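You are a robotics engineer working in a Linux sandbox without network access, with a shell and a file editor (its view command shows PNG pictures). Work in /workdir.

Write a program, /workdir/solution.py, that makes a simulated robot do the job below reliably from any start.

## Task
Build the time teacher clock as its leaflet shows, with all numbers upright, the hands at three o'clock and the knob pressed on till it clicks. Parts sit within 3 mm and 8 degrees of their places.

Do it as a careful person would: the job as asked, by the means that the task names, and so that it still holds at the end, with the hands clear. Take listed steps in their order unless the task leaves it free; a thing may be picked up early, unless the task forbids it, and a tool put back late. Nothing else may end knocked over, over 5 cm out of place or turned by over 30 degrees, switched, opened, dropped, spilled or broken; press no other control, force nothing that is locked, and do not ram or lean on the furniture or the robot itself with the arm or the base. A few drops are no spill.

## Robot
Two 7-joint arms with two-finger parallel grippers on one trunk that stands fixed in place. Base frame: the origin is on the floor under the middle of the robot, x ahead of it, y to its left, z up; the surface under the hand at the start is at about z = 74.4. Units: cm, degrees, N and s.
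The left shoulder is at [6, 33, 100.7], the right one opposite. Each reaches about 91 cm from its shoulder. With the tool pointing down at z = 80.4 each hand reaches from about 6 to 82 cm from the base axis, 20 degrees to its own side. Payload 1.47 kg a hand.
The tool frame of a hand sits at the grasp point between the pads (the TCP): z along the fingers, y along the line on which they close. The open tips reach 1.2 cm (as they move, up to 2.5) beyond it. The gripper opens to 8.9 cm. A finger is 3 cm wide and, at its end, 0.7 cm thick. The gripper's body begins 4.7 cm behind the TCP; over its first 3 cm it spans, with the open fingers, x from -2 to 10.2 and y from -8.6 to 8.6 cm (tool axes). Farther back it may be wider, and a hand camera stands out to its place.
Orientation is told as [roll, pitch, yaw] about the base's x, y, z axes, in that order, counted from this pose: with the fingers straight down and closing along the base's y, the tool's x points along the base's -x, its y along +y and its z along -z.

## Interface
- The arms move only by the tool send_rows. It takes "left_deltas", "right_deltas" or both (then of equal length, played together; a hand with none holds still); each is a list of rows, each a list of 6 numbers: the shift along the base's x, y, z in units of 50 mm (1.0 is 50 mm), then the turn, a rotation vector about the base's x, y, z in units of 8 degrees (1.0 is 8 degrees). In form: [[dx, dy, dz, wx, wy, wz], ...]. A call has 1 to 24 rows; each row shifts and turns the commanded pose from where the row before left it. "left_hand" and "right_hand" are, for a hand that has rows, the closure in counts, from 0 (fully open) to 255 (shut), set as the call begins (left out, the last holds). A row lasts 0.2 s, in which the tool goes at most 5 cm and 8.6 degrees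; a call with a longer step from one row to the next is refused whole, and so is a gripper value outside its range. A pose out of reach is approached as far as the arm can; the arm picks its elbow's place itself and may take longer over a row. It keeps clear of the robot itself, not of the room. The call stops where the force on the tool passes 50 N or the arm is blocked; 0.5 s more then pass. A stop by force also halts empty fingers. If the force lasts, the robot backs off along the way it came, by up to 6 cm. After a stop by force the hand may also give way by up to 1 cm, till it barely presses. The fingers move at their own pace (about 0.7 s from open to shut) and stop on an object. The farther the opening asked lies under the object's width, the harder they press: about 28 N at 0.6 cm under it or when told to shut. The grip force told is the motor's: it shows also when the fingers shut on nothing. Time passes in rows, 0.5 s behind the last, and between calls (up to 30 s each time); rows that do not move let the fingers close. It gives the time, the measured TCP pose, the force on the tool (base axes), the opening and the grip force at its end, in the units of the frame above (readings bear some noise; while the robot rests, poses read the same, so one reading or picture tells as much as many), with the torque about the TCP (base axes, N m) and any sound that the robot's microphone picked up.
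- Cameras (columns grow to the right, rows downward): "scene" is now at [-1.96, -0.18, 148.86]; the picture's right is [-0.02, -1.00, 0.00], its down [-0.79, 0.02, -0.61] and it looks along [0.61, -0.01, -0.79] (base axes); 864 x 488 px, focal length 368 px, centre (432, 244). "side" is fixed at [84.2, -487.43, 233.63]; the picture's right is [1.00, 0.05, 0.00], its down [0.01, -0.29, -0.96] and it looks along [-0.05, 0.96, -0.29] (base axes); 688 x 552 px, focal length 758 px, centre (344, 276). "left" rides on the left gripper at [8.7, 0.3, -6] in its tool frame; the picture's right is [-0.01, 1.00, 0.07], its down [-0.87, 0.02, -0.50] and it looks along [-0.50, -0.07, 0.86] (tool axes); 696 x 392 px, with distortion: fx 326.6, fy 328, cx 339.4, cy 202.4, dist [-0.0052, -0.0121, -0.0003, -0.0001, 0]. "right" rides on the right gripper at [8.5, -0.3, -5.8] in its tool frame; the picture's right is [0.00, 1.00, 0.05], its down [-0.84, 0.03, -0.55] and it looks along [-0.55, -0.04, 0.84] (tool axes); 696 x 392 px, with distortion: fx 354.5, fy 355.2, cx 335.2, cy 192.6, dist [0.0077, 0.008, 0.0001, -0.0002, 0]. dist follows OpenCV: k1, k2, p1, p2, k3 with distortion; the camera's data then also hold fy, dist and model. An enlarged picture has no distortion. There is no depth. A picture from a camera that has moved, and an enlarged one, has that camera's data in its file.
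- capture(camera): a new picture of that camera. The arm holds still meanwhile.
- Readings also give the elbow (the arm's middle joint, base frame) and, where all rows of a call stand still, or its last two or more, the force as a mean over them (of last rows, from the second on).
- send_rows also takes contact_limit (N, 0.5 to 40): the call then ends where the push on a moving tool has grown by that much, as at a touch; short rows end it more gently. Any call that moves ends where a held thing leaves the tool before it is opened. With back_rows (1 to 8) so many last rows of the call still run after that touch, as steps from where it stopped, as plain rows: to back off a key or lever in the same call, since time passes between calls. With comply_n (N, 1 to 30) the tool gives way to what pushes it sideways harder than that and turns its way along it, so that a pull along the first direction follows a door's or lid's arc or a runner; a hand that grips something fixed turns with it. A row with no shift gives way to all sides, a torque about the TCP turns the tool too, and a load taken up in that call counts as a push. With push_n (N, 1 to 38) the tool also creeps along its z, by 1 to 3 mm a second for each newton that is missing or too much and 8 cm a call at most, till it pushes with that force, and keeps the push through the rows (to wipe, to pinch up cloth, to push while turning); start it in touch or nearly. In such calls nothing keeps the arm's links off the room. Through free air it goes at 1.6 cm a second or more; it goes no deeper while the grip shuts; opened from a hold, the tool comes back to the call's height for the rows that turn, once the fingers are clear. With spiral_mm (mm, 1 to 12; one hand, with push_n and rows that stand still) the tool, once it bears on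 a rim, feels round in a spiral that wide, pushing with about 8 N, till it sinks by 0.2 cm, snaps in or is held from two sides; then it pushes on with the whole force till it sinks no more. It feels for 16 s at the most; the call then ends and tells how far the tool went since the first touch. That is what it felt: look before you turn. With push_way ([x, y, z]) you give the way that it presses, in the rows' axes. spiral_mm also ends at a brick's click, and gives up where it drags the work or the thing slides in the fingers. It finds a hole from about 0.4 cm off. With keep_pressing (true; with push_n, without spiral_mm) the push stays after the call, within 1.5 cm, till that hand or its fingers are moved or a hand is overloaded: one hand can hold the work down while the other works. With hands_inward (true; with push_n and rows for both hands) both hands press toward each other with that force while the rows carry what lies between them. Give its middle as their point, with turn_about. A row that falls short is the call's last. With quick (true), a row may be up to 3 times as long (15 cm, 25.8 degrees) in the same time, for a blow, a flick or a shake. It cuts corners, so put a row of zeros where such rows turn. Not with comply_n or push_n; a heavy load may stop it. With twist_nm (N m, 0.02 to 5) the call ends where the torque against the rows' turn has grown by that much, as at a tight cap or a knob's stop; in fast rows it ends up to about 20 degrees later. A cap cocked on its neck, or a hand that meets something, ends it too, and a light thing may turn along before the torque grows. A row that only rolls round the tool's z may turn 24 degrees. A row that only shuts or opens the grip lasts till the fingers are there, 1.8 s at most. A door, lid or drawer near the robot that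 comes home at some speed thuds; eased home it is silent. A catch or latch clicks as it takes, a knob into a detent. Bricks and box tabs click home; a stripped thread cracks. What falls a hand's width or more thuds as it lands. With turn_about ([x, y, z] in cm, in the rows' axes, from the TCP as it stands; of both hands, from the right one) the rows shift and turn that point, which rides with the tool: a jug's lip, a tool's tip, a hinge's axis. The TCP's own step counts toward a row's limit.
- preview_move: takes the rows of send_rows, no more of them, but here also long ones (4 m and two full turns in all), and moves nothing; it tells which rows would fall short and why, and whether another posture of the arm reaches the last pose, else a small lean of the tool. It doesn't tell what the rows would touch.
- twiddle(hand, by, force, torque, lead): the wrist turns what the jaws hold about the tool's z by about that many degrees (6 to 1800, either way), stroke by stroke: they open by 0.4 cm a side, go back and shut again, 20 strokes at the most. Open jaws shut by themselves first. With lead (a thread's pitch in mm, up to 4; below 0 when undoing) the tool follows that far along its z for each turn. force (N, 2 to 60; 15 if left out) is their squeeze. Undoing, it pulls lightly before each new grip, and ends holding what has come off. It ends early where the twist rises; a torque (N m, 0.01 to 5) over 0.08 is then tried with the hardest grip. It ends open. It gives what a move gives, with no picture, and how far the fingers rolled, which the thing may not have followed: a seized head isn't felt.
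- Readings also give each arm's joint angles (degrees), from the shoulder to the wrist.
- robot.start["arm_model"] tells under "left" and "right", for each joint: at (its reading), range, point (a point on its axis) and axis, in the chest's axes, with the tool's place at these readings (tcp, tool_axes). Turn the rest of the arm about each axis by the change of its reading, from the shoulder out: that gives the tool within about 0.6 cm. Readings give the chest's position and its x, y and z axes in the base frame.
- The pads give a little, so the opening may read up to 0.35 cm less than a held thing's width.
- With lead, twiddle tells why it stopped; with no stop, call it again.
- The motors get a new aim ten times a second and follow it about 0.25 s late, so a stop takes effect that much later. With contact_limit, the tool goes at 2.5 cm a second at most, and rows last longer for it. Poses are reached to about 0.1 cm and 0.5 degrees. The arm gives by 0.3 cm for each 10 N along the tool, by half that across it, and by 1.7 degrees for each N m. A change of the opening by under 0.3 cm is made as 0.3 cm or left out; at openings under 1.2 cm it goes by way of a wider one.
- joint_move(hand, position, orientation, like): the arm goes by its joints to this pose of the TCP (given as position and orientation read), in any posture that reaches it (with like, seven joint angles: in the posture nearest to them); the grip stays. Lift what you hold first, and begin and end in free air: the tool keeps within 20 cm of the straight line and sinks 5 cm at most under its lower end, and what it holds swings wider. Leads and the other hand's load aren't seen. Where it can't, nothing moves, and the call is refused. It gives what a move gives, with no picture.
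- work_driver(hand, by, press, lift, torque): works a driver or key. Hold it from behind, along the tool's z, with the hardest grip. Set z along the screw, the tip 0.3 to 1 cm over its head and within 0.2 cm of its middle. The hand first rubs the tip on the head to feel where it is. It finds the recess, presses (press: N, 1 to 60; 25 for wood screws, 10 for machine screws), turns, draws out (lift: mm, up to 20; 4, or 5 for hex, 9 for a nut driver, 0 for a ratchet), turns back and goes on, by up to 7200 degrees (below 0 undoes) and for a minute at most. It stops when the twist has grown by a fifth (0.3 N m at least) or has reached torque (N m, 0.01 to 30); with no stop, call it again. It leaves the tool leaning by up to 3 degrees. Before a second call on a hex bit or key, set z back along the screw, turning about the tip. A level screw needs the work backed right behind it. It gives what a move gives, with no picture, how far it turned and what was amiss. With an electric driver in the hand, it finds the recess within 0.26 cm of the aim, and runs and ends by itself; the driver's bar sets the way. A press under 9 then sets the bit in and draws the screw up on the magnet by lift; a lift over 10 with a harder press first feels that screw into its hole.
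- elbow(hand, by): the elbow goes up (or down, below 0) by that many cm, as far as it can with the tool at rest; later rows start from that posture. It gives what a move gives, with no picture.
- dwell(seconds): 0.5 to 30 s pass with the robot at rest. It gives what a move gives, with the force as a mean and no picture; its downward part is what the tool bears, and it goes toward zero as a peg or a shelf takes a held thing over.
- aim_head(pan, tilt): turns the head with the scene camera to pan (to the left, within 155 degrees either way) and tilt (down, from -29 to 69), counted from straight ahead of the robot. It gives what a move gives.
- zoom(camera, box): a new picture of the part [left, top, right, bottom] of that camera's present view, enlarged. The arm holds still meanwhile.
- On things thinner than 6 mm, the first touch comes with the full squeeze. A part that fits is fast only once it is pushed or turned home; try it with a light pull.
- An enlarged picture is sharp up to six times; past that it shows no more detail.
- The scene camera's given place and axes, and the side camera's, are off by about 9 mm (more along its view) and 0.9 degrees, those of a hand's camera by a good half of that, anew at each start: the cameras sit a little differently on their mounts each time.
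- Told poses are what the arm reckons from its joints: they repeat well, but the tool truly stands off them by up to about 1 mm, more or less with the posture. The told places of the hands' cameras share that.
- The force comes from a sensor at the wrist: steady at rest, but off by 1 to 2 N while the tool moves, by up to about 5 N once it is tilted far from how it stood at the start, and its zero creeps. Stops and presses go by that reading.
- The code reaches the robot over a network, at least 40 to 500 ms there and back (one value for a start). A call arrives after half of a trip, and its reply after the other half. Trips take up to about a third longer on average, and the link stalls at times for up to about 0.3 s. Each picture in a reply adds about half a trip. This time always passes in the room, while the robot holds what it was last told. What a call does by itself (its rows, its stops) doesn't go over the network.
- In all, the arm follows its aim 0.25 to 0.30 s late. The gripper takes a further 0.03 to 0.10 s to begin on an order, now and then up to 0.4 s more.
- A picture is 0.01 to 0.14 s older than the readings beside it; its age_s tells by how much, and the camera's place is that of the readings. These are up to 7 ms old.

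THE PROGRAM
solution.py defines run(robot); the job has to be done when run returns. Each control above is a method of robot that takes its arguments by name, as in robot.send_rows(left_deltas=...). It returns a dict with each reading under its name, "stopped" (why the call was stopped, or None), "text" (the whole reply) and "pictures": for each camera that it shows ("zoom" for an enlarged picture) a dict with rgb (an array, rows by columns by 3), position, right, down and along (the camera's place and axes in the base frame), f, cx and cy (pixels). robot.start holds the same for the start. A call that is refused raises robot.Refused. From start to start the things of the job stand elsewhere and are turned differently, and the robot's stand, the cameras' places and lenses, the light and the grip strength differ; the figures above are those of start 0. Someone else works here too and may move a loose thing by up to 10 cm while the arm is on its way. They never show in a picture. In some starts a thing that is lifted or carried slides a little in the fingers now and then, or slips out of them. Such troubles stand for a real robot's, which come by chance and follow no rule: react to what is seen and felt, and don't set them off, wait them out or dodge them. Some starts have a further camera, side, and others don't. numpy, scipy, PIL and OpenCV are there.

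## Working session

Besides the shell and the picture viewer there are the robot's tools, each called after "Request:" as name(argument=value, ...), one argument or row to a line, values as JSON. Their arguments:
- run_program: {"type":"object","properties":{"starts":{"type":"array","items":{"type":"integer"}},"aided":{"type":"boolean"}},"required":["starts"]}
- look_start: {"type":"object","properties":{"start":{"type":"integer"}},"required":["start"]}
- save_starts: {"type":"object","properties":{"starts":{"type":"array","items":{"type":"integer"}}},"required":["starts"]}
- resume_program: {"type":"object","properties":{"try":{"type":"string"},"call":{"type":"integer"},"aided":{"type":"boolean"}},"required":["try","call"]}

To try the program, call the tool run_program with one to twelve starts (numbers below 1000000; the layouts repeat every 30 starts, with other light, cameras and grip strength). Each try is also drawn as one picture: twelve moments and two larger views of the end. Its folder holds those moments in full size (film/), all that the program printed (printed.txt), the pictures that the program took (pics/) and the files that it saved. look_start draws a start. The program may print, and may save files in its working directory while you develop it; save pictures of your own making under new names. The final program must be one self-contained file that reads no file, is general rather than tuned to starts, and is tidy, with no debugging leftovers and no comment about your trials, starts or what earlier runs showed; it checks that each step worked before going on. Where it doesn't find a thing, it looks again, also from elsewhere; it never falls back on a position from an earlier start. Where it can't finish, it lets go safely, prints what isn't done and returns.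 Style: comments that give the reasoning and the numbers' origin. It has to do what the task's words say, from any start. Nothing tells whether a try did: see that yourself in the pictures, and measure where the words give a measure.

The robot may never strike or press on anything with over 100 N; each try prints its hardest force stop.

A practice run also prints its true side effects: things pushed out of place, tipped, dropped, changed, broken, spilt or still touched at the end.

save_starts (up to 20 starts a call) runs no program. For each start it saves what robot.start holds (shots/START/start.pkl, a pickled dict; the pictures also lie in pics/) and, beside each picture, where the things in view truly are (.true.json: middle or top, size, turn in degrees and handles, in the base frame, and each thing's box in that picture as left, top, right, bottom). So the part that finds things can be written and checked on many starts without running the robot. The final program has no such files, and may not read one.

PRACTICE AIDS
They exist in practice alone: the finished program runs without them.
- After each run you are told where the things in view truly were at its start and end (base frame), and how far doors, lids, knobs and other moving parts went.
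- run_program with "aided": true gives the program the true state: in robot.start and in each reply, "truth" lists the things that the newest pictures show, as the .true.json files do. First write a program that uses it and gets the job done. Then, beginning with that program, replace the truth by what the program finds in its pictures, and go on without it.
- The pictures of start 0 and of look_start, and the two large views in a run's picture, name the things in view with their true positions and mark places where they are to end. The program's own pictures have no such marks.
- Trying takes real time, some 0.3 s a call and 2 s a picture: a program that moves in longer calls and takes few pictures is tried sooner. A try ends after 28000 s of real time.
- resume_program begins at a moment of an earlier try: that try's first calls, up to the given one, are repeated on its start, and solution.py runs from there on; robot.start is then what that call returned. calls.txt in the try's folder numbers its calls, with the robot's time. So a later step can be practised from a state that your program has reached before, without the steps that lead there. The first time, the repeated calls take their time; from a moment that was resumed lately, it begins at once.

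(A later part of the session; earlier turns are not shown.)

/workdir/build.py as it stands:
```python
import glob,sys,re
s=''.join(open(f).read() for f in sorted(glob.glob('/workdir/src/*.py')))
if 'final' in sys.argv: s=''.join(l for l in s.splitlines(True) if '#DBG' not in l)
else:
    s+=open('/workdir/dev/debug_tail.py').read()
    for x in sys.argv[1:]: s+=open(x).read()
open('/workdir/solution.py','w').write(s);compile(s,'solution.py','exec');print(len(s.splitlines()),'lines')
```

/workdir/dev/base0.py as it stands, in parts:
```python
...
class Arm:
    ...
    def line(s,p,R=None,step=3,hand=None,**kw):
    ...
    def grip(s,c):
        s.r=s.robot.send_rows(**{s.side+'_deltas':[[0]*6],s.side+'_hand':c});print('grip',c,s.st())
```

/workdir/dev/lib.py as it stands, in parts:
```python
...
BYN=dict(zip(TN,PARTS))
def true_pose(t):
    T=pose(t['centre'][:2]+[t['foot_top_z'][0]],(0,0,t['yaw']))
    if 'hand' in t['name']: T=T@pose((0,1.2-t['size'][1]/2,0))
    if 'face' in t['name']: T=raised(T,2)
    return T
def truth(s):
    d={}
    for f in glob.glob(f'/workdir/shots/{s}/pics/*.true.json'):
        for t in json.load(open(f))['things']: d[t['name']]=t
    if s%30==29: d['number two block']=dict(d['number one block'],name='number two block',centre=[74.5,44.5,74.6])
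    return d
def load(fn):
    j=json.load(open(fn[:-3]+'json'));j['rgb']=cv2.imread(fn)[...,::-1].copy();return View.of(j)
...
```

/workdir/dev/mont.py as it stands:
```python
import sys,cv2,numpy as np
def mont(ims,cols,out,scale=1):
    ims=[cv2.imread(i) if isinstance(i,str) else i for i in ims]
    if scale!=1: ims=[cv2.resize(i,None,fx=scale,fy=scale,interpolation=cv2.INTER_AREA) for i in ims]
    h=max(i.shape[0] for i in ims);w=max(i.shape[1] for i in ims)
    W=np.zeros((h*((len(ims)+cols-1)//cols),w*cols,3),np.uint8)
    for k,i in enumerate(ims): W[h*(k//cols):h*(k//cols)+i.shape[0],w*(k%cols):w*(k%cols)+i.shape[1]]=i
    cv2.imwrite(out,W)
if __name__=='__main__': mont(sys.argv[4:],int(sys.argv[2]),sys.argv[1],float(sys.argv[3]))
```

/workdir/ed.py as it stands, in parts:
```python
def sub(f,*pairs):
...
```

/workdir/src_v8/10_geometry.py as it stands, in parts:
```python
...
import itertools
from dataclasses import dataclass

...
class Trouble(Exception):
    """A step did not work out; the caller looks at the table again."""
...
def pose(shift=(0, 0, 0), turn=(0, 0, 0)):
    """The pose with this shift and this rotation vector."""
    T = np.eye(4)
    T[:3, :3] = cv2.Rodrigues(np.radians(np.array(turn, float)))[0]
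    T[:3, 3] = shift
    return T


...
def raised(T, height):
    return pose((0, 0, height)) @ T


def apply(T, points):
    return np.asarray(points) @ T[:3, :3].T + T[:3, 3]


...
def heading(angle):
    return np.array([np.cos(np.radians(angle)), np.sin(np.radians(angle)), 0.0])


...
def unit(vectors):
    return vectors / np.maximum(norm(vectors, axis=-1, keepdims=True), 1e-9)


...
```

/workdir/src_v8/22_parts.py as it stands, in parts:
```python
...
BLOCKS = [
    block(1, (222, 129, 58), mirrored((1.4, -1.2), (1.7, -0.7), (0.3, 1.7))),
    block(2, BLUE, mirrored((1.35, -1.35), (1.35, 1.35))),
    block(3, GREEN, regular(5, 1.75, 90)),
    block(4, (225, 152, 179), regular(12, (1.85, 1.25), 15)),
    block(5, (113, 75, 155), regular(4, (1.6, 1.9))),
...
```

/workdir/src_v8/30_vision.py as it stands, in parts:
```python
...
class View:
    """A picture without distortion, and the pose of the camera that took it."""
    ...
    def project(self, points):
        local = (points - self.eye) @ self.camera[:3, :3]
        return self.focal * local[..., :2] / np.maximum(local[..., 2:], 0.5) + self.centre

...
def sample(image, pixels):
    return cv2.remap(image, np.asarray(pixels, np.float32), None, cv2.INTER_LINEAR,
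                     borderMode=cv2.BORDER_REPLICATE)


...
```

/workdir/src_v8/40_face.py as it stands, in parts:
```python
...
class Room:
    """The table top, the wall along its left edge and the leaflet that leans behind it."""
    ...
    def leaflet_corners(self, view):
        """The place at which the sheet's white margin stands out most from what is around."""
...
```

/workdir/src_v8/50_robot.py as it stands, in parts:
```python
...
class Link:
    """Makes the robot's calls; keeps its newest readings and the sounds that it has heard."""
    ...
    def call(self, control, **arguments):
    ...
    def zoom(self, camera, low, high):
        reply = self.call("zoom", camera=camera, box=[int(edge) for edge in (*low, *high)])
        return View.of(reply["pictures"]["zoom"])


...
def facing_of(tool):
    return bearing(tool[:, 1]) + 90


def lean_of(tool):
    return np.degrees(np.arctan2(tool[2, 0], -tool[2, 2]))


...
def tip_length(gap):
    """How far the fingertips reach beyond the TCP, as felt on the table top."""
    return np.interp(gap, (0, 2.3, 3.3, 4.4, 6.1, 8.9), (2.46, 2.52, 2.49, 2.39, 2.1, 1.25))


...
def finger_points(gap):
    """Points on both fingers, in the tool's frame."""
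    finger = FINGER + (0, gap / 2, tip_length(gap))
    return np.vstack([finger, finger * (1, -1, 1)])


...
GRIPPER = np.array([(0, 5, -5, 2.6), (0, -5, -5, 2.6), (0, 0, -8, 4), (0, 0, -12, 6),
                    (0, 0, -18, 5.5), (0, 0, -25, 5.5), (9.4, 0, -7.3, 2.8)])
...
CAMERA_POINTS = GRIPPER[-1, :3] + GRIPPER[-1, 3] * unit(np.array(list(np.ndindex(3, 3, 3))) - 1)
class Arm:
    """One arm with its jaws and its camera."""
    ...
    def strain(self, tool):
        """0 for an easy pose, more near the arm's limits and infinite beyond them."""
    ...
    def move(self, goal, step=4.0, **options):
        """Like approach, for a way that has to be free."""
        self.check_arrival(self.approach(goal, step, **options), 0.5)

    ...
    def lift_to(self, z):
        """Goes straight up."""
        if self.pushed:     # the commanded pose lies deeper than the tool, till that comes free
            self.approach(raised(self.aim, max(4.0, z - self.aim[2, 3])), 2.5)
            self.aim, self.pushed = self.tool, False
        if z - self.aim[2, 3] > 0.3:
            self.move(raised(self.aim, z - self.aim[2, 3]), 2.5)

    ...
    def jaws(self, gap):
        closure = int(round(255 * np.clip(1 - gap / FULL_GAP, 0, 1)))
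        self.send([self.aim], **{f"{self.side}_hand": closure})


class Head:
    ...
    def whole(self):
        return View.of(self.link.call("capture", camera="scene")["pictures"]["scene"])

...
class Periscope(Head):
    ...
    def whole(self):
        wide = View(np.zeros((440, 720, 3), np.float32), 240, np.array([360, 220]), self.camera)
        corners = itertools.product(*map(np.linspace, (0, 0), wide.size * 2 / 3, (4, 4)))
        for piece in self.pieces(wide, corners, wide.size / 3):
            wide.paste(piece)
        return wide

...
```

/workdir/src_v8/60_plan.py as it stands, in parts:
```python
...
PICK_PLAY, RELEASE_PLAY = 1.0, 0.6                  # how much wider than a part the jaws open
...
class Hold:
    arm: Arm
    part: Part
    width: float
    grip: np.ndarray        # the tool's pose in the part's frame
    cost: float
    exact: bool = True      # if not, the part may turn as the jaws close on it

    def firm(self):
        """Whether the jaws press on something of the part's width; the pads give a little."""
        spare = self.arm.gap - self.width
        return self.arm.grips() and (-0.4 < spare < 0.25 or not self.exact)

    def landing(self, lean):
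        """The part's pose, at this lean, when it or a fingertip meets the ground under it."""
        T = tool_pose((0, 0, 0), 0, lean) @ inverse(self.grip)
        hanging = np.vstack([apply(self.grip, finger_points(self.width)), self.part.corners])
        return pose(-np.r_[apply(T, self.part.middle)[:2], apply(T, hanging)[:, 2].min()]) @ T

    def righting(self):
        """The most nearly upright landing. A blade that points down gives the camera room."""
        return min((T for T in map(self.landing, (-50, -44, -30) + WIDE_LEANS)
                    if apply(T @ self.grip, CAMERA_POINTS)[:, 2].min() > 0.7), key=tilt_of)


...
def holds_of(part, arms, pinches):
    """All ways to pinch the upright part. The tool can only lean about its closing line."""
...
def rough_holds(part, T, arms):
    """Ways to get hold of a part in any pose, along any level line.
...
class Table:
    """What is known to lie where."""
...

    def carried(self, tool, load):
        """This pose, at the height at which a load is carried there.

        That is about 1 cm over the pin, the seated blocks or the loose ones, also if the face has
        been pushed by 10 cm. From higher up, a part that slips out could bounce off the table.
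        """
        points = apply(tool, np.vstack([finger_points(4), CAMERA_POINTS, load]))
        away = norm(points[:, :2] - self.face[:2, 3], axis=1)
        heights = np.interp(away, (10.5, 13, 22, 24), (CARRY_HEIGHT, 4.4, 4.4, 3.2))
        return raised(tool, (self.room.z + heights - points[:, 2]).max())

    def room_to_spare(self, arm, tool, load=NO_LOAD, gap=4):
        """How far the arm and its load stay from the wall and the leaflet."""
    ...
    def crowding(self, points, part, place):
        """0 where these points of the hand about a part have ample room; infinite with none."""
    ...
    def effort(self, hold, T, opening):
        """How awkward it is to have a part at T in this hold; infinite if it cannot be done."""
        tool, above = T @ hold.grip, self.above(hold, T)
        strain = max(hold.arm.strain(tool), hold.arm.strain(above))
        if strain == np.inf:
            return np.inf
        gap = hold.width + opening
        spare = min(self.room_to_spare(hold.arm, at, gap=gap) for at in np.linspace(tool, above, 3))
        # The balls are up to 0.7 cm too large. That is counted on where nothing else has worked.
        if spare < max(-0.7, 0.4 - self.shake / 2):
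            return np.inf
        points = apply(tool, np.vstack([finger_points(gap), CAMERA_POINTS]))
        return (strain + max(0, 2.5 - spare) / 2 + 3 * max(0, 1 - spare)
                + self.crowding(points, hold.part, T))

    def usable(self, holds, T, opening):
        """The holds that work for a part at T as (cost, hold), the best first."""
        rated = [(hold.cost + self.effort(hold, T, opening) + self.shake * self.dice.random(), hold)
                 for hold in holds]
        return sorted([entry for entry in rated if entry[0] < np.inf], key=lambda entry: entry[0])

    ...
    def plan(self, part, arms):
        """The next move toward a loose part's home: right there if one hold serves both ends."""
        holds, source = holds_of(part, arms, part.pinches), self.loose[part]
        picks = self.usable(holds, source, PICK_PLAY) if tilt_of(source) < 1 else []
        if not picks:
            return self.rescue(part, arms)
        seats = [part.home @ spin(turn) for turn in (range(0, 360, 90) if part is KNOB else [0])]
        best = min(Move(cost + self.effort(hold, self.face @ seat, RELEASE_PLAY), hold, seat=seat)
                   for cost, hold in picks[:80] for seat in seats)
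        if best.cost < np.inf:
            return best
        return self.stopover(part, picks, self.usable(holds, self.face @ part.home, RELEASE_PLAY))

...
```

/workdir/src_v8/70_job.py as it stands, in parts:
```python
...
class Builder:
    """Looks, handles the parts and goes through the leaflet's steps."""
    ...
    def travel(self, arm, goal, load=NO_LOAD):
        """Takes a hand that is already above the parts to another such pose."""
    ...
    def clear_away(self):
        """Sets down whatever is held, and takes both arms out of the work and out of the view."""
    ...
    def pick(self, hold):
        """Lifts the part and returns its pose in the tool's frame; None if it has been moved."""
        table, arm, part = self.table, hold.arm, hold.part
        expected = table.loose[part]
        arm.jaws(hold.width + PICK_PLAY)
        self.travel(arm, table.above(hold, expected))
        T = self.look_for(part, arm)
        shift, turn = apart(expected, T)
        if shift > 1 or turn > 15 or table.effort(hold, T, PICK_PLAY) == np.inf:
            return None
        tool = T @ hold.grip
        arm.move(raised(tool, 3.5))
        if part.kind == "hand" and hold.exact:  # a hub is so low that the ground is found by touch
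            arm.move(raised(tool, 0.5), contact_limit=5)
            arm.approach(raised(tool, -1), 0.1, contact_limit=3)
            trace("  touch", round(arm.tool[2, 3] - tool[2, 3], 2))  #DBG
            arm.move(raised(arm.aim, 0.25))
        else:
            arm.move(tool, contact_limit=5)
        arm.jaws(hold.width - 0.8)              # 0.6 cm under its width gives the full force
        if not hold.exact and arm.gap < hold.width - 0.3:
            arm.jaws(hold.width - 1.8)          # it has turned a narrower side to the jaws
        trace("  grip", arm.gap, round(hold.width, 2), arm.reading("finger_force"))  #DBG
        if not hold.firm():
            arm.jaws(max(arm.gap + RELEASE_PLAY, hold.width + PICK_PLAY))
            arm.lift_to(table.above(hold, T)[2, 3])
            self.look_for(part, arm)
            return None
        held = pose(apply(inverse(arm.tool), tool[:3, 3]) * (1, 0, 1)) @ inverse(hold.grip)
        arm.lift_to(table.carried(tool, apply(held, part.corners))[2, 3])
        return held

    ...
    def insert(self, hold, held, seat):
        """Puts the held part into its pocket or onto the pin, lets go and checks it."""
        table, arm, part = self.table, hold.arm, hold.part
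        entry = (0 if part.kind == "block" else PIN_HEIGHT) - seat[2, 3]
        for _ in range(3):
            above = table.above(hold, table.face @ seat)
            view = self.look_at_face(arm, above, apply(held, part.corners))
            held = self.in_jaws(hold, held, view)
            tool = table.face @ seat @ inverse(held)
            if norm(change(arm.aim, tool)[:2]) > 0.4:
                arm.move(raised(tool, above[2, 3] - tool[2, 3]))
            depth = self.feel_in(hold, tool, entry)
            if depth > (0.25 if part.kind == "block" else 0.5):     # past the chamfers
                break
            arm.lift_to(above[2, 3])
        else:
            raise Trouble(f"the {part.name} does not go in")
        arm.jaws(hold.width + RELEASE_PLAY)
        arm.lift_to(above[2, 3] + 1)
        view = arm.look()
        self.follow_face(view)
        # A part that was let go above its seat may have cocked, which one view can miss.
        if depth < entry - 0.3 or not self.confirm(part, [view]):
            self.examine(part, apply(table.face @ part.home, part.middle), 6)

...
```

View /workdir/pics/a.png

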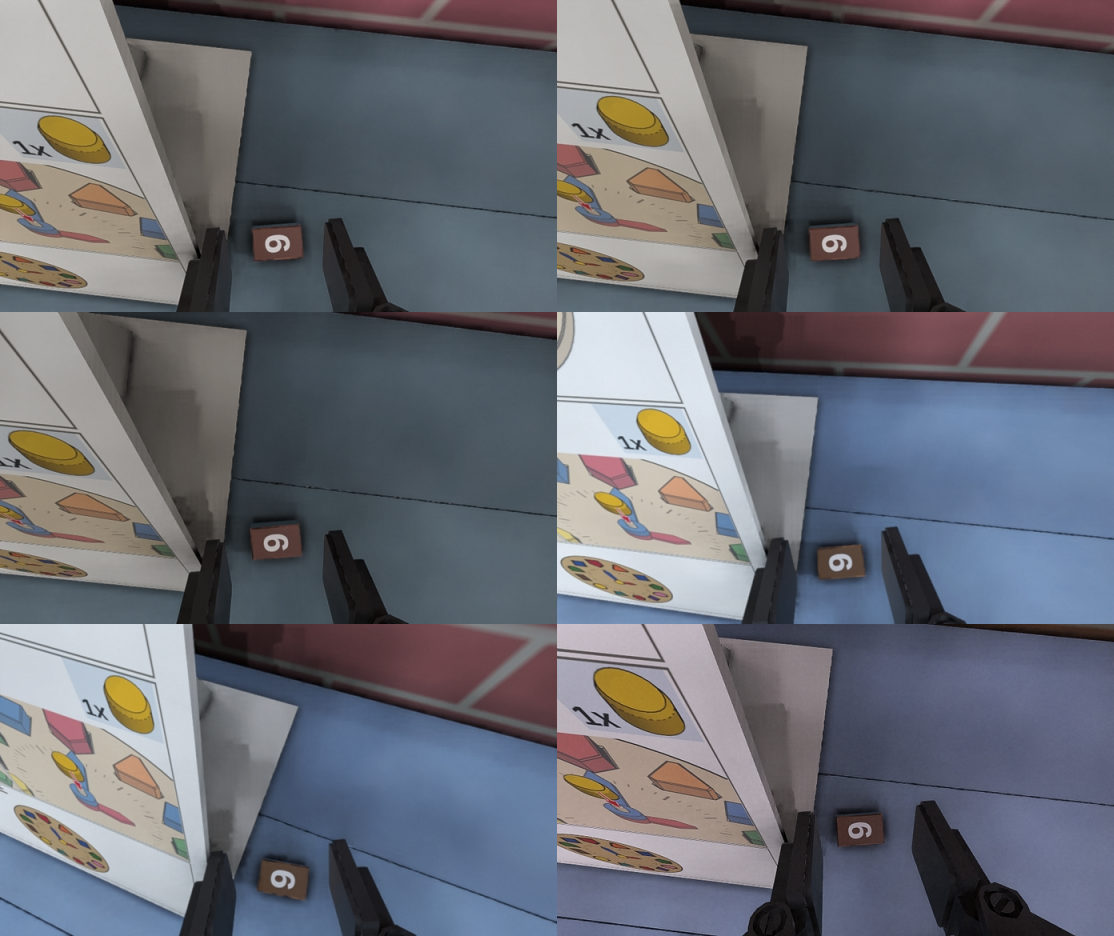

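View /workdir/pics/b.png

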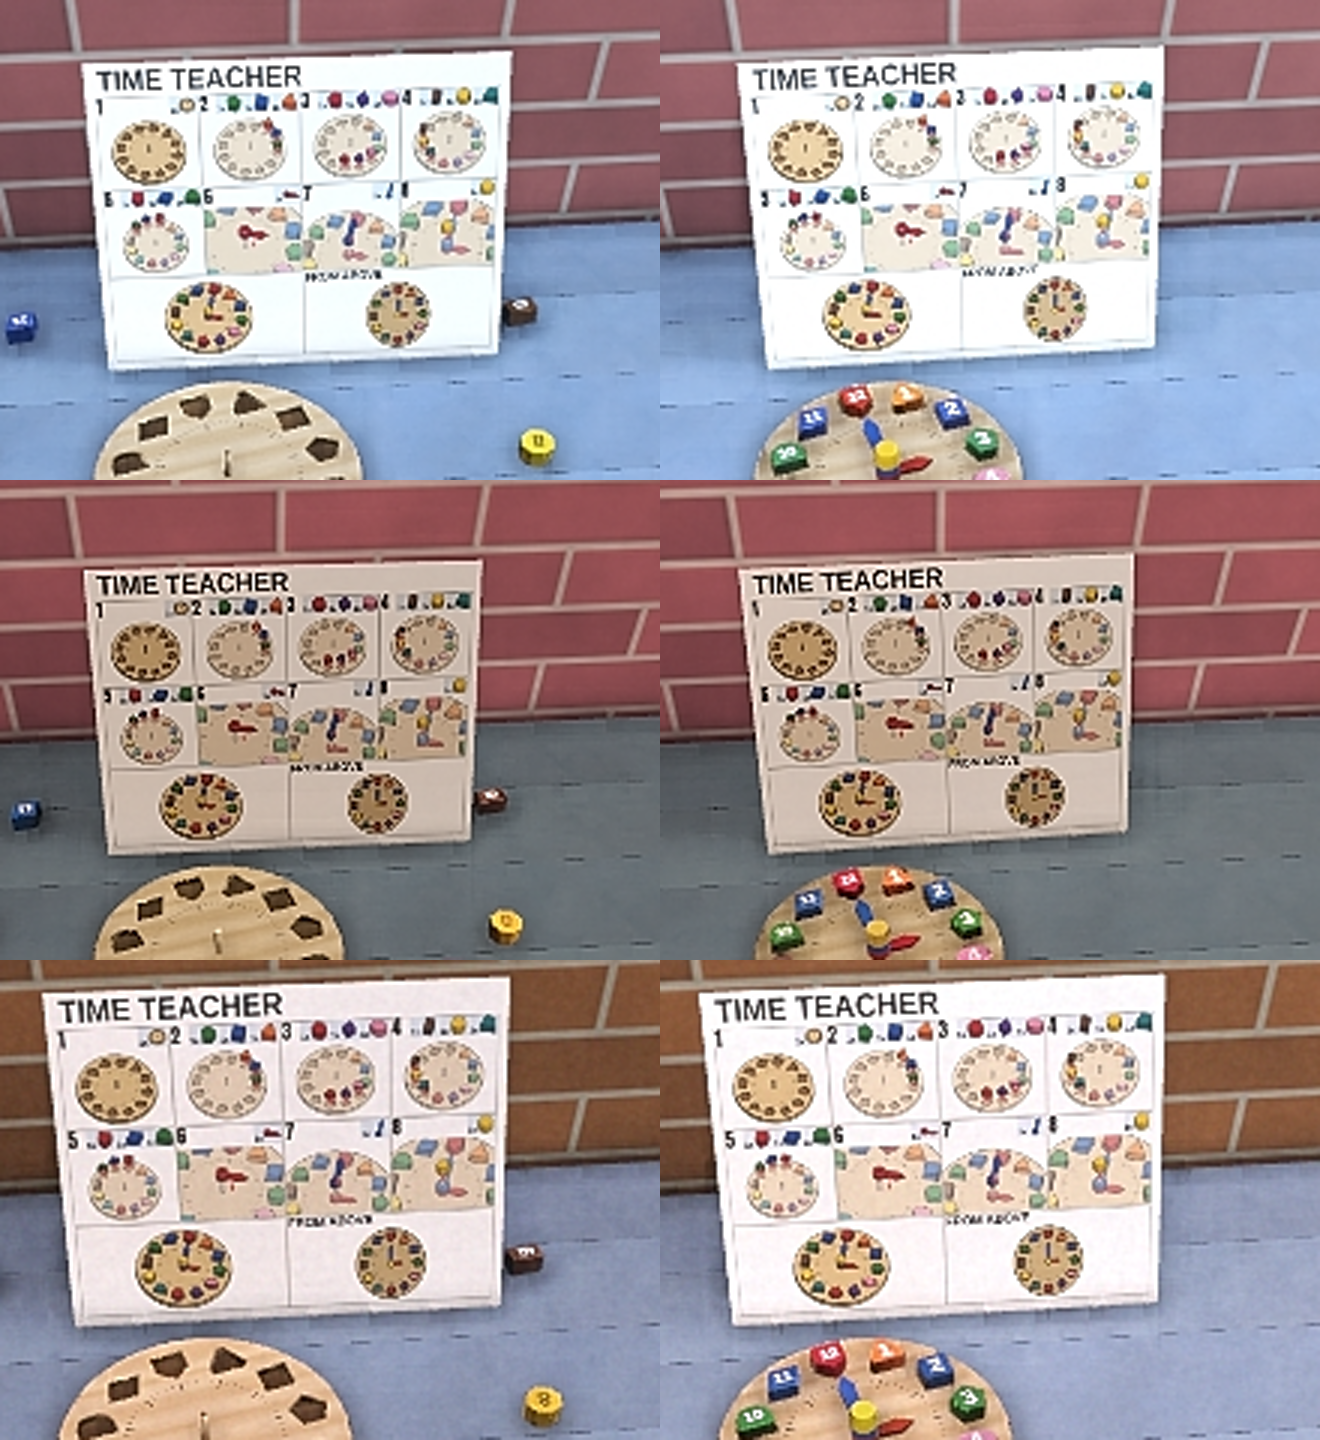

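```bash
cd /workdir
cat > dev/x6.py <<'E'
def _look(self):
    import pickle
    self.clear_away()
    self.link.call("aim_head", pan=0, tilt=45)
    arm, out = self.arms[1], []
    eye = self.head.whole().eye
    p = np.array([33., 0, 116])
    d = unit(p - eye)
    for name, gaps in (("face", (0, 2.2, 3.3, 4.3, 6, 8.9)), ("edge", (4.3,))):
        T = pose(p); z = np.array([0., 1, 0]); x = unit(d - d @ z * z)
        if name == "edge": x = np.cross(x, z) * np.sign(np.cross(x, z)[2])
        T[:3, :3] = np.array([x, np.cross(z, x), z]).T
        angles = Rotation.from_matrix((T @ pose(turn=(0, 180, 0)))[:3, :3]).as_euler("xyz", True)
        try:
            self.link.call("joint_move", hand="right", orientation=angles.tolist(), position=p.tolist())
        except Trouble as e:
            print(e); continue
        arm.aim = arm.tool
        for gap in gaps:
            arm.jaws(gap); self.link.call("dwell", seconds=0.5)
            v = self.head.whole(); c = v.project(apply(arm.tool, (3 * (name == "edge"), 0, -6)))
            z_ = self.link.zoom("scene", c - (133, 75), c + (133, 75))
            out.append((name, arm.gap, arm.tool, z_.rgb.astype(np.uint8), z_.focal, z_.centre, z_.camera))
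    pickle.dump(out, open("grip.pkl", "wb"))
    raise Trouble("only looked")
Builder.build = _look
Builder.clear_away = (lambda f: lambda self: f(self) if not self.arms[1].parked else None)(Builder.clear_away)
E
python3 build.py dev/x6.py; grep -n "LEAFLET" src/2*.py; grep -n "BLOCK_HEIGHT\|POCKET_DEPTH" src/2*.py | head -4; cat dev/t_plan.py; cat dev/mkrooms.py
```

```text
2216 lines
src/20_parts_head.py:14:LEAFLET_WIDTH, LEAFLET_HEIGHT, LEAFLET_LEAN = 42.0, 29.7, 27    # an A3 sheet, leaning back
src/20_parts_head.py:9:POCKET_CIRCLE, POCKET_DEPTH = 9.8, 0.8
src/20_parts_head.py:13:BLOCK_HEIGHT, KNOB_HEIGHT, HUB_HEIGHT, HUB_RADIUS = 2.2, 1.9, 1.0, 1.2
src/22_parts.py:97:    upper = (outline, BLOCK_HEIGHT - 0.1), (narrow, BLOCK_HEIGHT)
src/22_parts.py:99:                         BLOCK_HEIGHT) for loop in NUMERALS[hour].split("/")]
from lib import *
RM=pickle.load(open('../data/rooms.pkl','rb'))
class Rb: pass
E=np.empty((0,3))
seed=int(sys.argv[1]);rng=np.random.default_rng(seed)
for s in ([int(a) for a in sys.argv[2:]] or RM):
    TR=truth(s);rb=Rb();rb.start=pickle.load(open(f'../shots/{s}/start.pkl','rb'));L=Link(rb);arms=[Arm(L,x) for x in('left','right')]
    R=Room.__new__(Room);R.__dict__=RM[s];tb=Table(R,true_pose(TR['wooden clock face']))
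    tb.loose={p:true_pose(TR[n]) for n,p in BYN.items()}
    if seed:
        rng=np.random.default_rng(seed*100+s)
        P=[tb.loose[p] for p in BLOCKS+[KNOB]];rng.shuffle(P)
        for p,T in zip(BLOCKS+[KNOB],P): tb.loose[p]=T@spin(rng.uniform(0,360))
        for p in HANDS: c=p.corners[:,1].max()/2-.6;tb.loose[p]=tb.loose[p]@pose((0,c,0),(0,0,rng.uniform(0,360)))@pose((0,-c,0))
        tb.face=tb.face@spin(rng.uniform(-25,25))
        for _ in range(200*(seed>=50)):
            F=pose(rng.uniform(6,10)*heading(rng.uniform(-70,70)))@tb.face
            if R.margin(raised(F,-1.5)[:3,3])>13.5 and min(norm(apply(T,p.corners)[:,:2]-F[:2,3],axis=1).min() for p,T in tb.loose.items())>13.3: tb.face=F;print("   moved",F[:2,3].round(),round(R.margin(F[:3,3])),end="");break
    o=[];t0=time.time();at={a:a.rest for a in arms};Q=[];err=[]
    dev=[0];drift=[0];rows=[0];el=[0]
    def go(a,T,load=E):
        q=a.posture(at[a]);r=tb.route(a,q,T,load);T0=at[a];at[a]=T
        if not r: return 'X'
        if not len(load):
            for x in r: err.append(norm(change(a.chain(a.posture(x))[0],x)))
            return '' if len(r)<3 else f'({len(r)})'
        marks=[T0]
        for x in r:
            if x is r[-1] or (apart(marks[-1],x)>(.9,4)).any(): marks+=between(marks[-1],x,1.5)
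        rows.append(len(marks))
        for f in range(1,len(marks),8):
            for x in marks[f:f+8]:
                for _ in range(4):
                    A,P,X=a.chain(q);J=np.c_[np.radians(np.cross(X,A[:3,3]-P)),X].T
                    q=q+J.T@np.linalg.solve(J@J.T+1e-4*np.eye(6),change(A,x))
            err.append(norm(change(a.chain(q)[0],x)))
            q1=a.posture(x);drift.append(abs(q-q1)[2]);el.append(norm(a.chain(q)[1][3]-a.chain(q1)[1][3]))
            if drift[-1]>5: dev.append(change(x,a.chain((q+q1)/2)[0])[2]);q=q1
        return '' if len(r)<21 else f'[{len(r)//20}]'
    for p in PARTS:
        x=''
        for k in range(4):
            for tb.shake in (0,.7,1.4,2.1,2.8):
                try: m=tb.plan(p,arms);h=m.hold;break
                except Trouble as e: x+='!';msg=str(e)
            else: x+='NOWAY '+msg+str(tb.loose[p][:2,3]);break
            sp=min(tb.room_to_spare(h.arm,y,gap=h.width+1) for y in np.linspace(tb.loose[h.part]@h.grip,tb.above(h,tb.loose[h.part]),3))
            if sp<1: x+=f'<{sp:.1f}>'
            q=h.part
            x+=f'{h.arm.side[0]}{lean_of(h.grip):.0f}'+('' if h.exact else 'R')+('' if q is p else 'N')
            for a in arms:
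                if a is not h.arm and at[a] is not a.rest: x+=go(a,a.rest)
            T=tb.face@m.seat if m.spot is None else m.spot
            ld=apply(inverse(h.grip),q.corners);x+=go(h.arm,tb.above(h,tb.loose[q]));at[h.arm]=tb.carried(at[h.arm],ld);x+=go(h.arm,tb.above(h,T) if m.spot is None else tb.carried(T@h.grip,ld),ld);at[h.arm]=tb.above(h,T)
            if m.spot is None: break
            tb.loose[q]=T;x+='>'
        o.append(x);del tb.loose[p];tb.fitted[p]=p.home
    print(f'{s}:',' '.join(x for x in o if set(x)&set('!<XRN')),'ERR'*int(max(err)>.1),end=' ',flush=True)
print()
from lib import *
RM={}
for s in range(30):
    for d in sorted(glob.glob(f'../runs/0*_start{s}'))[::-1]:
        files=sorted(glob.glob(d+'/pics/*_zoom.png')+glob.glob(d+'/pics/*_scene.png'),key=lambda f:int(os.path.basename(f).split('_')[0]))[1:]
        if not files or 'scene' not in files[0]: continue
        h=Head(None);h.whole=lambda:load(files[0]);h.pieces=lambda *a:[v for v in map(load,files[1:5]) if v.eye[2]>140]
        B=Builder.__new__(Builder);B.head=h;TR=truth(s)
        try: B.settle_head(true_pose(TR['wooden clock face']))
        except Exception as e: print(s,e);continue
        RM[s]=B.table.room.__dict__
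        R=B.table.room
        near=sorted((round(float(distance(R.leaflet,np.array(TR[n]['centre']))),1)) for n in BYN if n in TR)[0]
        wall=sorted((round(float(distance(R.wall,np.array(TR[n]['centre']))),1)) for n in BYN if n in TR)[0]
        far=max(min(norm(np.array(TR[n]['centre'][:2])-(6,y)) for y in (33,-33)) for n in BYN if n in TR)
        print(f'{s}:{near}/{wall}/{far:.0f}',end='  ')
        break
pickle.dump(RM,open('../data/rooms.pkl','wb'));print(len(RM))
print([t for n,t in truth(28).items() if 'leaflet' in n])
```

Request:
run_program(
  starts=[28],
)

```text
start 28: the program ran to its end; ended at 34 s after 34 calls; force stops 0; side effects: none; picture: runs/035_start28/film.png
truly, at the start (base frame, cm): wooden clock face middle [63.3, 5.2, 75.8], turned -69.0 degrees; number one block middle [56.1, -10.3, 74.3], turned -142.0 degrees; number two block middle [48.6, -11.2, 74.3], turned -17.0 degrees; number three block middle [34.8, 3.9, 74.3], turned 71.0 degrees; number four block middle [43.2, 29.2, 74.3], turned -143.0 degrees; number five block middle [68.0, 44.1, 74.3], turned -79.0 degrees; number six block middle [60.4, -18.6, 74.3], turned -33.0 degrees; number seven block middle [42.9, -3.4, 74.3], turned 33.0 degrees; number eight block middle [67.7, -25.1, 74.3], turned 85.0 degrees; number nine block middle [88.4, -26.5, 74.3], turned 15.0 degrees; number ten block middle [60.5, 32.7, 74.3], turned 73.0 degrees; number eleven block middle [85.4, 28.7, 74.3], turned 105.0 degrees; number twelve block middle [67.3, 31.6, 74.3], turned 138.0 degrees; short clock hand middle [45.6, 46.3, 73.7], turned 39.0 degrees; long clock hand middle [48.3, -22.3, 73.7], turned 42.0 degrees; centre knob middle [40.8, 8.7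, 74.1], turned -64.0 degrees
truly, at the end (base frame, cm): wooden clock face middle [63.3, 5.2, 75.8], turned -69.0 degrees; number one block middle [56.1, -10.3, 74.3], turned -142.0 degrees; number two block middle [48.6, -11.2, 74.3], turned -17.0 degrees; number three block middle [34.8, 3.9, 74.3], turned 71.0 degrees; number four block middle [43.2, 29.2, 74.3], turned -143.0 degrees; number five block middle [68.0, 44.1, 74.3], turned -79.0 degrees; number six block middle [60.4, -18.6, 74.3], turned -33.0 degrees; number seven block middle [42.9, -3.4, 74.3], turned 33.0 degrees; number eight block middle [67.7, -25.1, 74.3], turned 85.0 degrees; number nine block middle [88.4, -26.5, 74.3], turned 15.0 degrees; number ten block middle [60.5, 32.7, 74.3], turned 73.0 degrees; number eleven block middle [85.4, 28.7, 74.3], turned 105.0 degrees; number twelve block middle [67.3, 31.6, 74.3], turned 138.0 degrees; short clock hand middle [45.6, 46.3, 73.7], turned 39.0 degrees; long clock hand middle [48.3, -22.3, 73.7], turned 42.0 degrees; centre knob middle [40.8, 8.7, 74.1], turned -64.0 degrees
Not finished: only looked. Not in place: number 1 block, number 2 block, number 3 block, number 4 block, number 5 block, number 6 block, number 7 block, number 8 block, number 9 block, number 10 block, number 11 block, number 12 block, short hand, long hand, centre knob. The knob has not clicked.
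cpu 0 calls 34
```

```bash
cd /workdir && python3 build.py >/dev/null; cd dev && cat > t_grip.py <<'E'
from lib import *
G=pickle.load(open('../runs/035_start28/grip.pkl','rb'))
ims=[]
for name,gap,tool,rgb,f,c,cam in G:
    if name=='face' and round(gap) in(2,6): continue
    v=View(rgb.astype(np.float32),f,c,cam);S=22
    a,z=np.meshgrid(np.arange(-9,9,1/S)+(4 if name=='edge' else 0),np.arange(-17,4,1/S))
    P=np.stack([a*(name=='edge'),a*(name=='face'),z],-1)
    im=(255*(sample(v.rgb,v.project(apply(tool,P)))/255).clip(0,1)**.7).astype(np.uint8).copy()
    o=(4 if name=='edge' else 0)
    px=lambda a,z:(int(round((a+9-o)*S)),int(round((z+17)*S)))
    for k in range(-8,13,2): cv2.line(im,px(k,-17),px(k,4),(0,200,200) if k else (255,255,0),1)
    for k in range(-16,4,2): cv2.line(im,px(-9,k),px(13,k),(0,200,200) if k else (255,255,0),1)
    i=0 if name=='edge' else 1
    for p in finger_points(gap): cv2.circle(im,px(p[i],p[2]),2,(255,0,0),-1)
    for p in GRIPPER: cv2.circle(im,px(p[i],p[2]),int(p[3]*S),(255,0,255),1)
    cv2.putText(im,f'{gap}',(5,20),0,.7,(255,255,0),2)
    ims.append(im[...,::-1])
mont(ims,3,'/workdir/pics/a.png')
E
python3 t_grip.py
```

```text
(no output)
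```

View /workdir/pics/a.png

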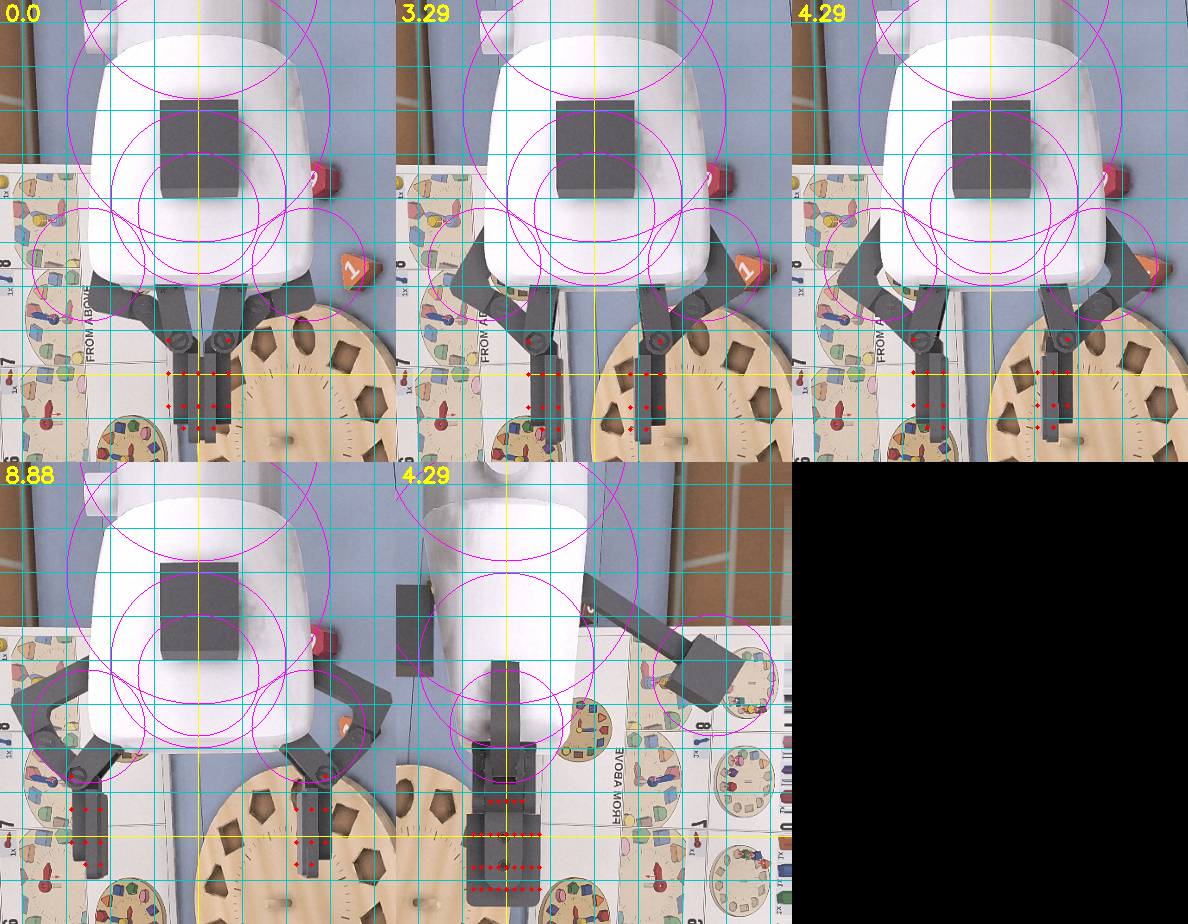

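```bash
cd /workdir/dev && cat > t_way.py <<'E'
from lib import *
RM=pickle.load(open('../data/rooms.pkl','rb'))
class Rb: pass
s=28
TR=truth(s);rb=Rb();rb.start=pickle.load(open(f'../shots/{s}/start.pkl','rb'));L=Link(rb);arms=[Arm(L,x) for x in('left','right')]
R=Room.__new__(Room);R.__dict__=RM[s];tb=Table(R,true_pose(TR['wooden clock face']))
tb.loose={p:true_pose(TR[n]) for n,p in BYN.items()}
p=BLOCKS[8];T=tb.loose[p];a=arms[1]
H=holds_of(p,[a],p.pinches)+rough_holds(p,T,[a])
def dense(gap):
    f=np.array([*itertools.product(np.linspace(-1.5,1.5,9),(0,.7),np.linspace(0,-4.2,12)),*itertools.product(np.linspace(-1,1,5),[1.4],np.linspace(-.8,-5,12))])+(0,gap/2,tip_length(gap))
    return np.vstack([f,f*(1,-1,1)])
for h in H:
    tool=T@h.grip
    if a.strain(tool)==np.inf or h.cost>4: continue
    g=h.width+1
    if tb.room_to_spare(a,tool,gap=g)<-.5: continue
    print(h.exact,round(facing_of(tool)),round(lean_of(tool)),round(h.width,1),'c%.1f'%h.cost,'z%.1f'%(tool[2,3]-R.z),end=' | ')
    for off in (0,.3,1.5):
        print(*['%4.1f'%tb.room_to_spare(a,pose((0,-off,z))@tool,dense(g),gap=g) for z in (0,1,2,3,4,5,6.5)],end=' | ')
    print(*['%4.1f'%tb.room_to_spare(a,pose(-b*heading(facing_of(tool)))@tool,dense(g),gap=g) for b in (1,2,3,4)],end=' | ')
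    print(*['%4.1f'%tb.room_to_spare(a,tool@pose((0,0,-b)),dense(g),gap=g) for b in (1,2,4,7)])
E
python3 t_way.py
```

```text
True 15 30 3.3 c1.6 z4.0 | -0.4 -0.4 -0.4 -0.3 -0.3 -0.4 -0.5 | -0.1 -0.1 -0.1 -0.1 -0.1 -0.1 -0.2 |  0.2  0.6  1.0  0.9  1.0  1.0  1.0 | -0.2  0.0  0.1  0.4 | -0.3 -0.2 -0.0  1.2
True 15 37 3.3 c1.9 z4.0 | -0.1 -0.2 -0.2 -0.3 -0.4 -0.4 -0.4 |  0.1  0.0  0.0 -0.0 -0.1 -0.2 -0.1 |  0.6  1.0  1.0  1.0  1.0  1.0  1.1 | -0.1  0.0  0.2  0.4 | -0.1 -0.1  0.1  1.7
True 15 45 3.3 c2.2 z3.9 | -0.1 -0.2 -0.2 -0.3 -0.3 -0.4 -0.4 |  0.2  0.1 -0.0 -0.1 -0.1 -0.2 -0.1 |  0.9  1.1  1.0  1.0  1.0  1.0  1.1 | -0.0 -0.0  0.2  0.4 | -0.1 -0.1  0.4  2.1
False 0 57 3.7 c2.9 z2.8 | -0.6 -0.6 -0.6 -0.6 -0.5 -0.6 -0.5 | -0.4 -0.3 -0.3 -0.3 -0.3 -0.3 -0.2 | -0.3  0.1  0.6  0.9  0.9  0.9  1.0 | -0.6 -0.6 -0.6 -0.7 | -0.6 -0.6 -0.4  1.8
False 10 30 3.5 c4.0 z3.6 | -0.4 -0.3 -0.3 -0.4 -0.4 -0.4 -0.5 | -0.4 -0.0 -0.1 -0.1 -0.1 -0.2 -0.2 | -0.4  0.1  0.5  0.9  0.9  0.9  1.0 | -0.2 -0.2 -0.1  0.0 | -0.3 -0.3 -0.2  0.8
False 10 45 3.5 c3.2 z3.1 | -0.2 -0.3 -0.3 -0.3 -0.4 -0.4 -0.4 |  0.1  0.0 -0.1 -0.1 -0.1 -0.1 -0.2 |  0.2  0.6  1.0  1.0  0.9  1.0  1.0 | -0.2 -0.2 -0.1  0.0 | -0.2 -0.2 -0.1  1.6
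False 10 57 3.5 c3.4 z2.9 | -0.2 -0.3 -0.3 -0.3 -0.4 -0.4 -0.5 |  0.1  0.0 -0.0 -0.1 -0.1 -0.2 -0.2 |  0.4  0.9  1.0  1.0  1.0  1.0  1.0 | -0.2 -0.1 -0.1  0.0 | -0.2 -0.2  0.2  2.1
False 20 45 3.5 c3.2 z3.1 | -0.1 -0.2 -0.3 -0.3 -0.4 -0.5 -0.4 |  0.2  0.1  0.0 -0.0 -0.1 -0.2 -0.2 |  0.8  1.0  1.0  0.9  0.9  0.9  1.0 |  0.0  0.1  0.3  0.7 | -0.0 -0.1  0.3  2.0
False 30 45 3.7 c2.7 z3.0 | -0.0 -0.1 -0.2 -0.4 -0.5 -0.5 -0.4 |  0.2  0.0 -0.1 -0.2 -0.3 -0.3 -0.1 |  1.0  0.9  0.8  0.9  0.9  0.9  1.0 |  0.1  0.3  0.8  1.3 | -0.1  0.0  0.8  2.3
False 30 45 3.7 c3.7 z3.5 | -0.1 -0.3 -0.4 -0.5 -0.6 -0.3 -0.4 |  0.2  0.0 -0.1 -0.2 -0.3 -0.2 -0.1 |  0.9  0.8  0.8  0.9  0.9  0.9  1.0 |  0.1  0.3  0.8  1.3 | -0.0  0.0  0.9  2.5
False 40 45 3.9 c2.1 z3.0 | -0.0 -0.2 -0.3 -0.5 -0.3 -0.4 -0.3 |  0.1 -0.0 -0.2 -0.2 -0.1 -0.2 -0.1 |  0.9  1.0  0.9  1.0  1.0  1.0  1.1 |  0.1  0.7  1.3  2.0 | -0.1  0.3  1.3  2.7
False 40 45 3.9 c3.1 z3.5 | -0.1 -0.2 -0.4 -0.5 -0.3 -0.5 -0.1 |  0.1 -0.0 -0.2 -0.2 -0.1 -0.2 -0.1 |  1.0  1.0  1.0  1.0  1.0  1.0  1.1 |  0.1  0.7  1.3  2.0 | -0.1  0.3  1.3  2.8
```

```bash
cd /workdir && cat ed.py && sed -n 1,45p src/10_geometry.py && cat > /tmp/e.py <<'E'
from ed import sub
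sub('10', "from dataclasses import dataclass", "from dataclasses import dataclass, replace")
sub('60',
"""    exact: bool = True      # if not, the part may turn as the jaws close on it
""",
"""    exact: bool = True      # if not, the part may turn as the jaws close on it
    shy: float = 0.0        # how far the open jaws keep to one side, away from what is close by
""",
'''    def carried(self, tool, load):
''',
'''    def way_in(self, hold, T):
        """The tool's poses with the open jaws clear of a part at T, and about it.

        Jaws that keep aside come in along their fingers, which needs the least room.
        """
        tool, above = T @ hold.grip, self.above(hold, T)
        if not hold.shy:
            return above, tool
        back = (above - tool)[2, 3] / tool[2, 2]
        return tool @ pose((0, hold.shy, back)), tool @ pose((0, hold.shy, 0))

    def carried(self, tool, load):
''',
("        tool, above = T @ hold.grip, self.above(hold, T)\n        strain", "    def usable("),
'''        above, tool = self.way_in(hold, T)
        strain = max(hold.arm.strain(tool), hold.arm.strain(above))
        if strain == np.inf:
            return np.inf
        gap, way = hold.width + opening, np.linspace(tool, above, 7 if hold.shy else 3)
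        spare = min(self.room_to_spare(hold.arm, at, gap=gap) for at in way)
        # The leaflet's place is known to 0.3 cm, and the balls are up to 0.7 cm too large. That is
        # counted on where nothing else will do.
        if spare < max(-0.7, (-0.3 if hold.shy else 0.4) - self.shake / 2):
            return np.inf
        points = apply(tool, np.vstack([finger_points(gap), CAMERA_POINTS]))
        return (strain + np.interp(spare, (-0.7, 0.4, 1, 2.5), (18, 2.85, 0.75, 0))
                + self.crowding(points, hold.part, T))

''',
"""            picks = self.usable(holds, source, PICK_PLAY)
            if moved.kind""",
"""            shy = (replace(hold, shy=by) for hold in holds for by in (-0.3, 0.3))
            picks = self.usable(holds, source, PICK_PLAY) or self.usable(shy, source, PICK_PLAY)
            if moved.kind""")
sub('70',
"        self.travel(arm, table.above(hold, expected))\n", "        self.travel(arm, table.way_in(hold, expected)[0])\n",
"""        tool = T @ hold.grip
        arm.move(raised(tool, 3.5))
""",
"""        above, tool = table.way_in(hold, T)
        arm.move(pose(3.5 * unit((above - tool)[:3, 3])) @ tool, contact_limit=8)
""",
"""            arm.lift_to(table.above(hold, T)[2, 3])
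            self.look_for""", """            arm.lift_to(above[2, 3])
            self.look_for""")
E
PYTHONPATH=. python3 /tmp/e.py && python3 build.py && sed -n '/def effort/,/def usable/p' src/60_plan.py && cd dev && nproc && (OMP_NUM_THREADS=1 python3 t_plan.py 0)
```

```text
def sub(f,*pairs):
    import glob
    f=glob.glob(f'/workdir/src/{f}*')[0];s=open(f).read()
    for a,b in zip(pairs[::2],pairs[1::2]):
        try:
            if isinstance(a,tuple):
                i=s.index(a[0]);j=s.index(a[1],i+1) if a[1] else len(s);s=s[:i]+b+s[j:]
            else:
                s.index(a);s=s.replace(a,b)
        except ValueError: print('NOT FOUND',repr(a)[:150])
    open(f,'w').write(s)
"""Builds the time teacher clock as its leaflet shows.

The twelve number blocks go upright into their pockets, from 1 to 12. Then the short hand goes onto
the pin toward the 3, the long one toward the 12, and the knob is pressed on till it clicks.

A pocket has only 0.5 mm of play and a 1.2 mm chamfer, while the cameras' told places are off by
5 mm and more. So all cameras are first calibrated on the ticks that are printed on the face. Each
part is then found by fitting its outline and numeral to the pictures, looked at again before it is
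gripped, and seen together with the ticks just before it is lowered in by feel.

Every step is checked by sight, touch or sound. Whatever goes wrong raises Trouble: the hands then
set down what they hold, the whole table is looked at anew, and the work goes on from what is seen.
"""

import collections
import itertools
from dataclasses import dataclass

import cv2
import numpy as np
from scipy.optimize import least_squares
from scipy.spatial import ConvexHull
from scipy.spatial.transform import Rotation


class Trouble(Exception):
    """A step did not work out; the caller looks at the table again."""


class Lost(Trouble):
    """A part has not been found anywhere on the table."""


# A picture that lacks what is looked for can also leave a fit with nothing to work on.
SETBACKS = (Trouble, ValueError, LookupError, RuntimeError, cv2.error)


# --------------------------------------------------------------------------
# Geometry. Poses are 4x4 matrices; units are cm, degrees and N.
# --------------------------------------------------------------------------

def pose(shift=(0, 0, 0), turn=(0, 0, 0)):
    """The pose with this shift and this rotation vector."""
    T = np.eye(4)
    T[:3, :3] = cv2.Rodrigues(np.radians(np.array(turn, float)))[0]
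2203 lines
    def effort(self, hold, T, opening):
        """How awkward it is to have a part at T in this hold; infinite if it cannot be done."""
        above, tool = self.way_in(hold, T)
        strain = max(hold.arm.strain(tool), hold.arm.strain(above))
        if strain == np.inf:
            return np.inf
        gap, way = hold.width + opening, np.linspace(tool, above, 7 if hold.shy else 3)
        spare = min(self.room_to_spare(hold.arm, at, gap=gap) for at in way)
        # The leaflet's place is known to 0.3 cm, and the balls are up to 0.7 cm too large. That is
        # counted on where nothing else will do.
        if spare < max(-0.7, (-0.3 if hold.shy else 0.4) - self.shake / 2):
            return np.inf
        points = apply(tool, np.vstack([finger_points(gap), CAMERA_POINTS]))
        return (strain + np.interp(spare, (-0.7, 0.4, 1, 2.5), (18, 2.85, 0.75, 0))
                + self.crowding(points, hold.part, T))

    def usable(self, holds, T, opening):
2
0:   1:   2:   3:   4:   5:   6:   7:   8: <0.9>l45R(4)>l0  9:   10:   11:   12:   13:   14:   15:   16:   17:   18: <0.7>l30(3)>l0[2]  19:   20:   21:   22:   23:   24:   25:   26:   27:   28: <-0.3>r45R[2]>r8  29:   
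```

```bash
cd /workdir/dev && sed -i 's/np.linspace(tb.loose\[h.part\]@h.grip,tb.above(h,tb.loose\[h.part\]),3)/np.linspace(*tb.way_in(h,tb.loose[h.part]),9)/; s/x+=go(h.arm,tb.above(h,tb.loose\[q\]));at\[h.arm\]=tb.carried(at\[h.arm\],ld)/x+=go(h.arm,tb.way_in(h,tb.loose[q])[0]);at[h.arm]=tb.carried(tb.way_in(h,tb.loose[q])[1],ld)/; s/+('"''"' if q is p else '"'N'"')/+('"''"' if q is p else '"'N'"')+(f"S{facing_of(tb.loose[q]@h.grip):.0f}" if h.shy else "")/' t_plan.py && export OMP_NUM_THREADS=1; (for s in 0 1 2 3 4; do python3 t_plan.py $s 28 8 18 21; done > /tmp/a.txt &  for s in 5 6 7 8 9; do python3 t_plan.py $s 28 8 18 21; done > /tmp/b.txt; wait); cat /tmp/a.txt /tmp/b.txt; python3 - <<'E'
from lib import *
ims=[]
for s in (21,22):
    d=f'/workdir/runs/031_start{s}'
    F=sorted(glob.glob(d+'/pics/*_scene.png'),key=lambda f:int(os.path.basename(f).split('_')[0]))
    a=load(F[1]);R=Room.__new__(Room);R.z=74.4;c=a.project(R.leaflet_corners(a)).mean(0).astype(int)
    for f in (F[1],F[-1]):
        ims.append(cv2.resize(cv2.imread(f)[c[1]-65:c[1]+95,c[0]-110:c[0]+110],None,fx=2.5,fy=2.5,interpolation=cv2.INTER_CUBIC))
mont(ims,2,'/workdir/pics/b.png')
E
```

```text
28: <0.3>r45RS40[2]>r8  8: <0.8>l45R(4)>l0  18: <0.7>l30(3)>l0[2]  21:   
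28: <0.7>l37[2] <0.4>r45RS40[2]>r0(3)  8: <1.0>l45>l22(4)  18:   21:   
28: <0.3>r45RS40[2]>r0(3)  8:   18:   21: <0.9>r30[2]  
28: <0.2>r45RS10[2]>r8(3)  8: <0.8>l45RS-20>l0(3)  18:   21:   
28: <0.3>r45RS40[2]>r0(3)  8: <0.6>l45RS-10>l0  18:   21: r45R(3)>r0(3)  
28: <0.4>r45RS40(3)[2]>r0(3)  8: <0.4>l45R>l0(3)  18: l30R(3)>l0[2]  21: r45R>r0(3)  
28: <0.4>r45RS40(3)[2]>r0(3)  8:   18:   21:   
28: <0.3>r45RS10[2]>r0(3)  8: <0.9>l45R>l0  18:   21:   
28: <-0.0>r45RS40[2]>r0  8:   18:   21: <0.5>r-15[2]  
28: <0.4>r45RS40[2]>r0(3)  8: <0.5>l45[2]>r22  18:   21:   
```

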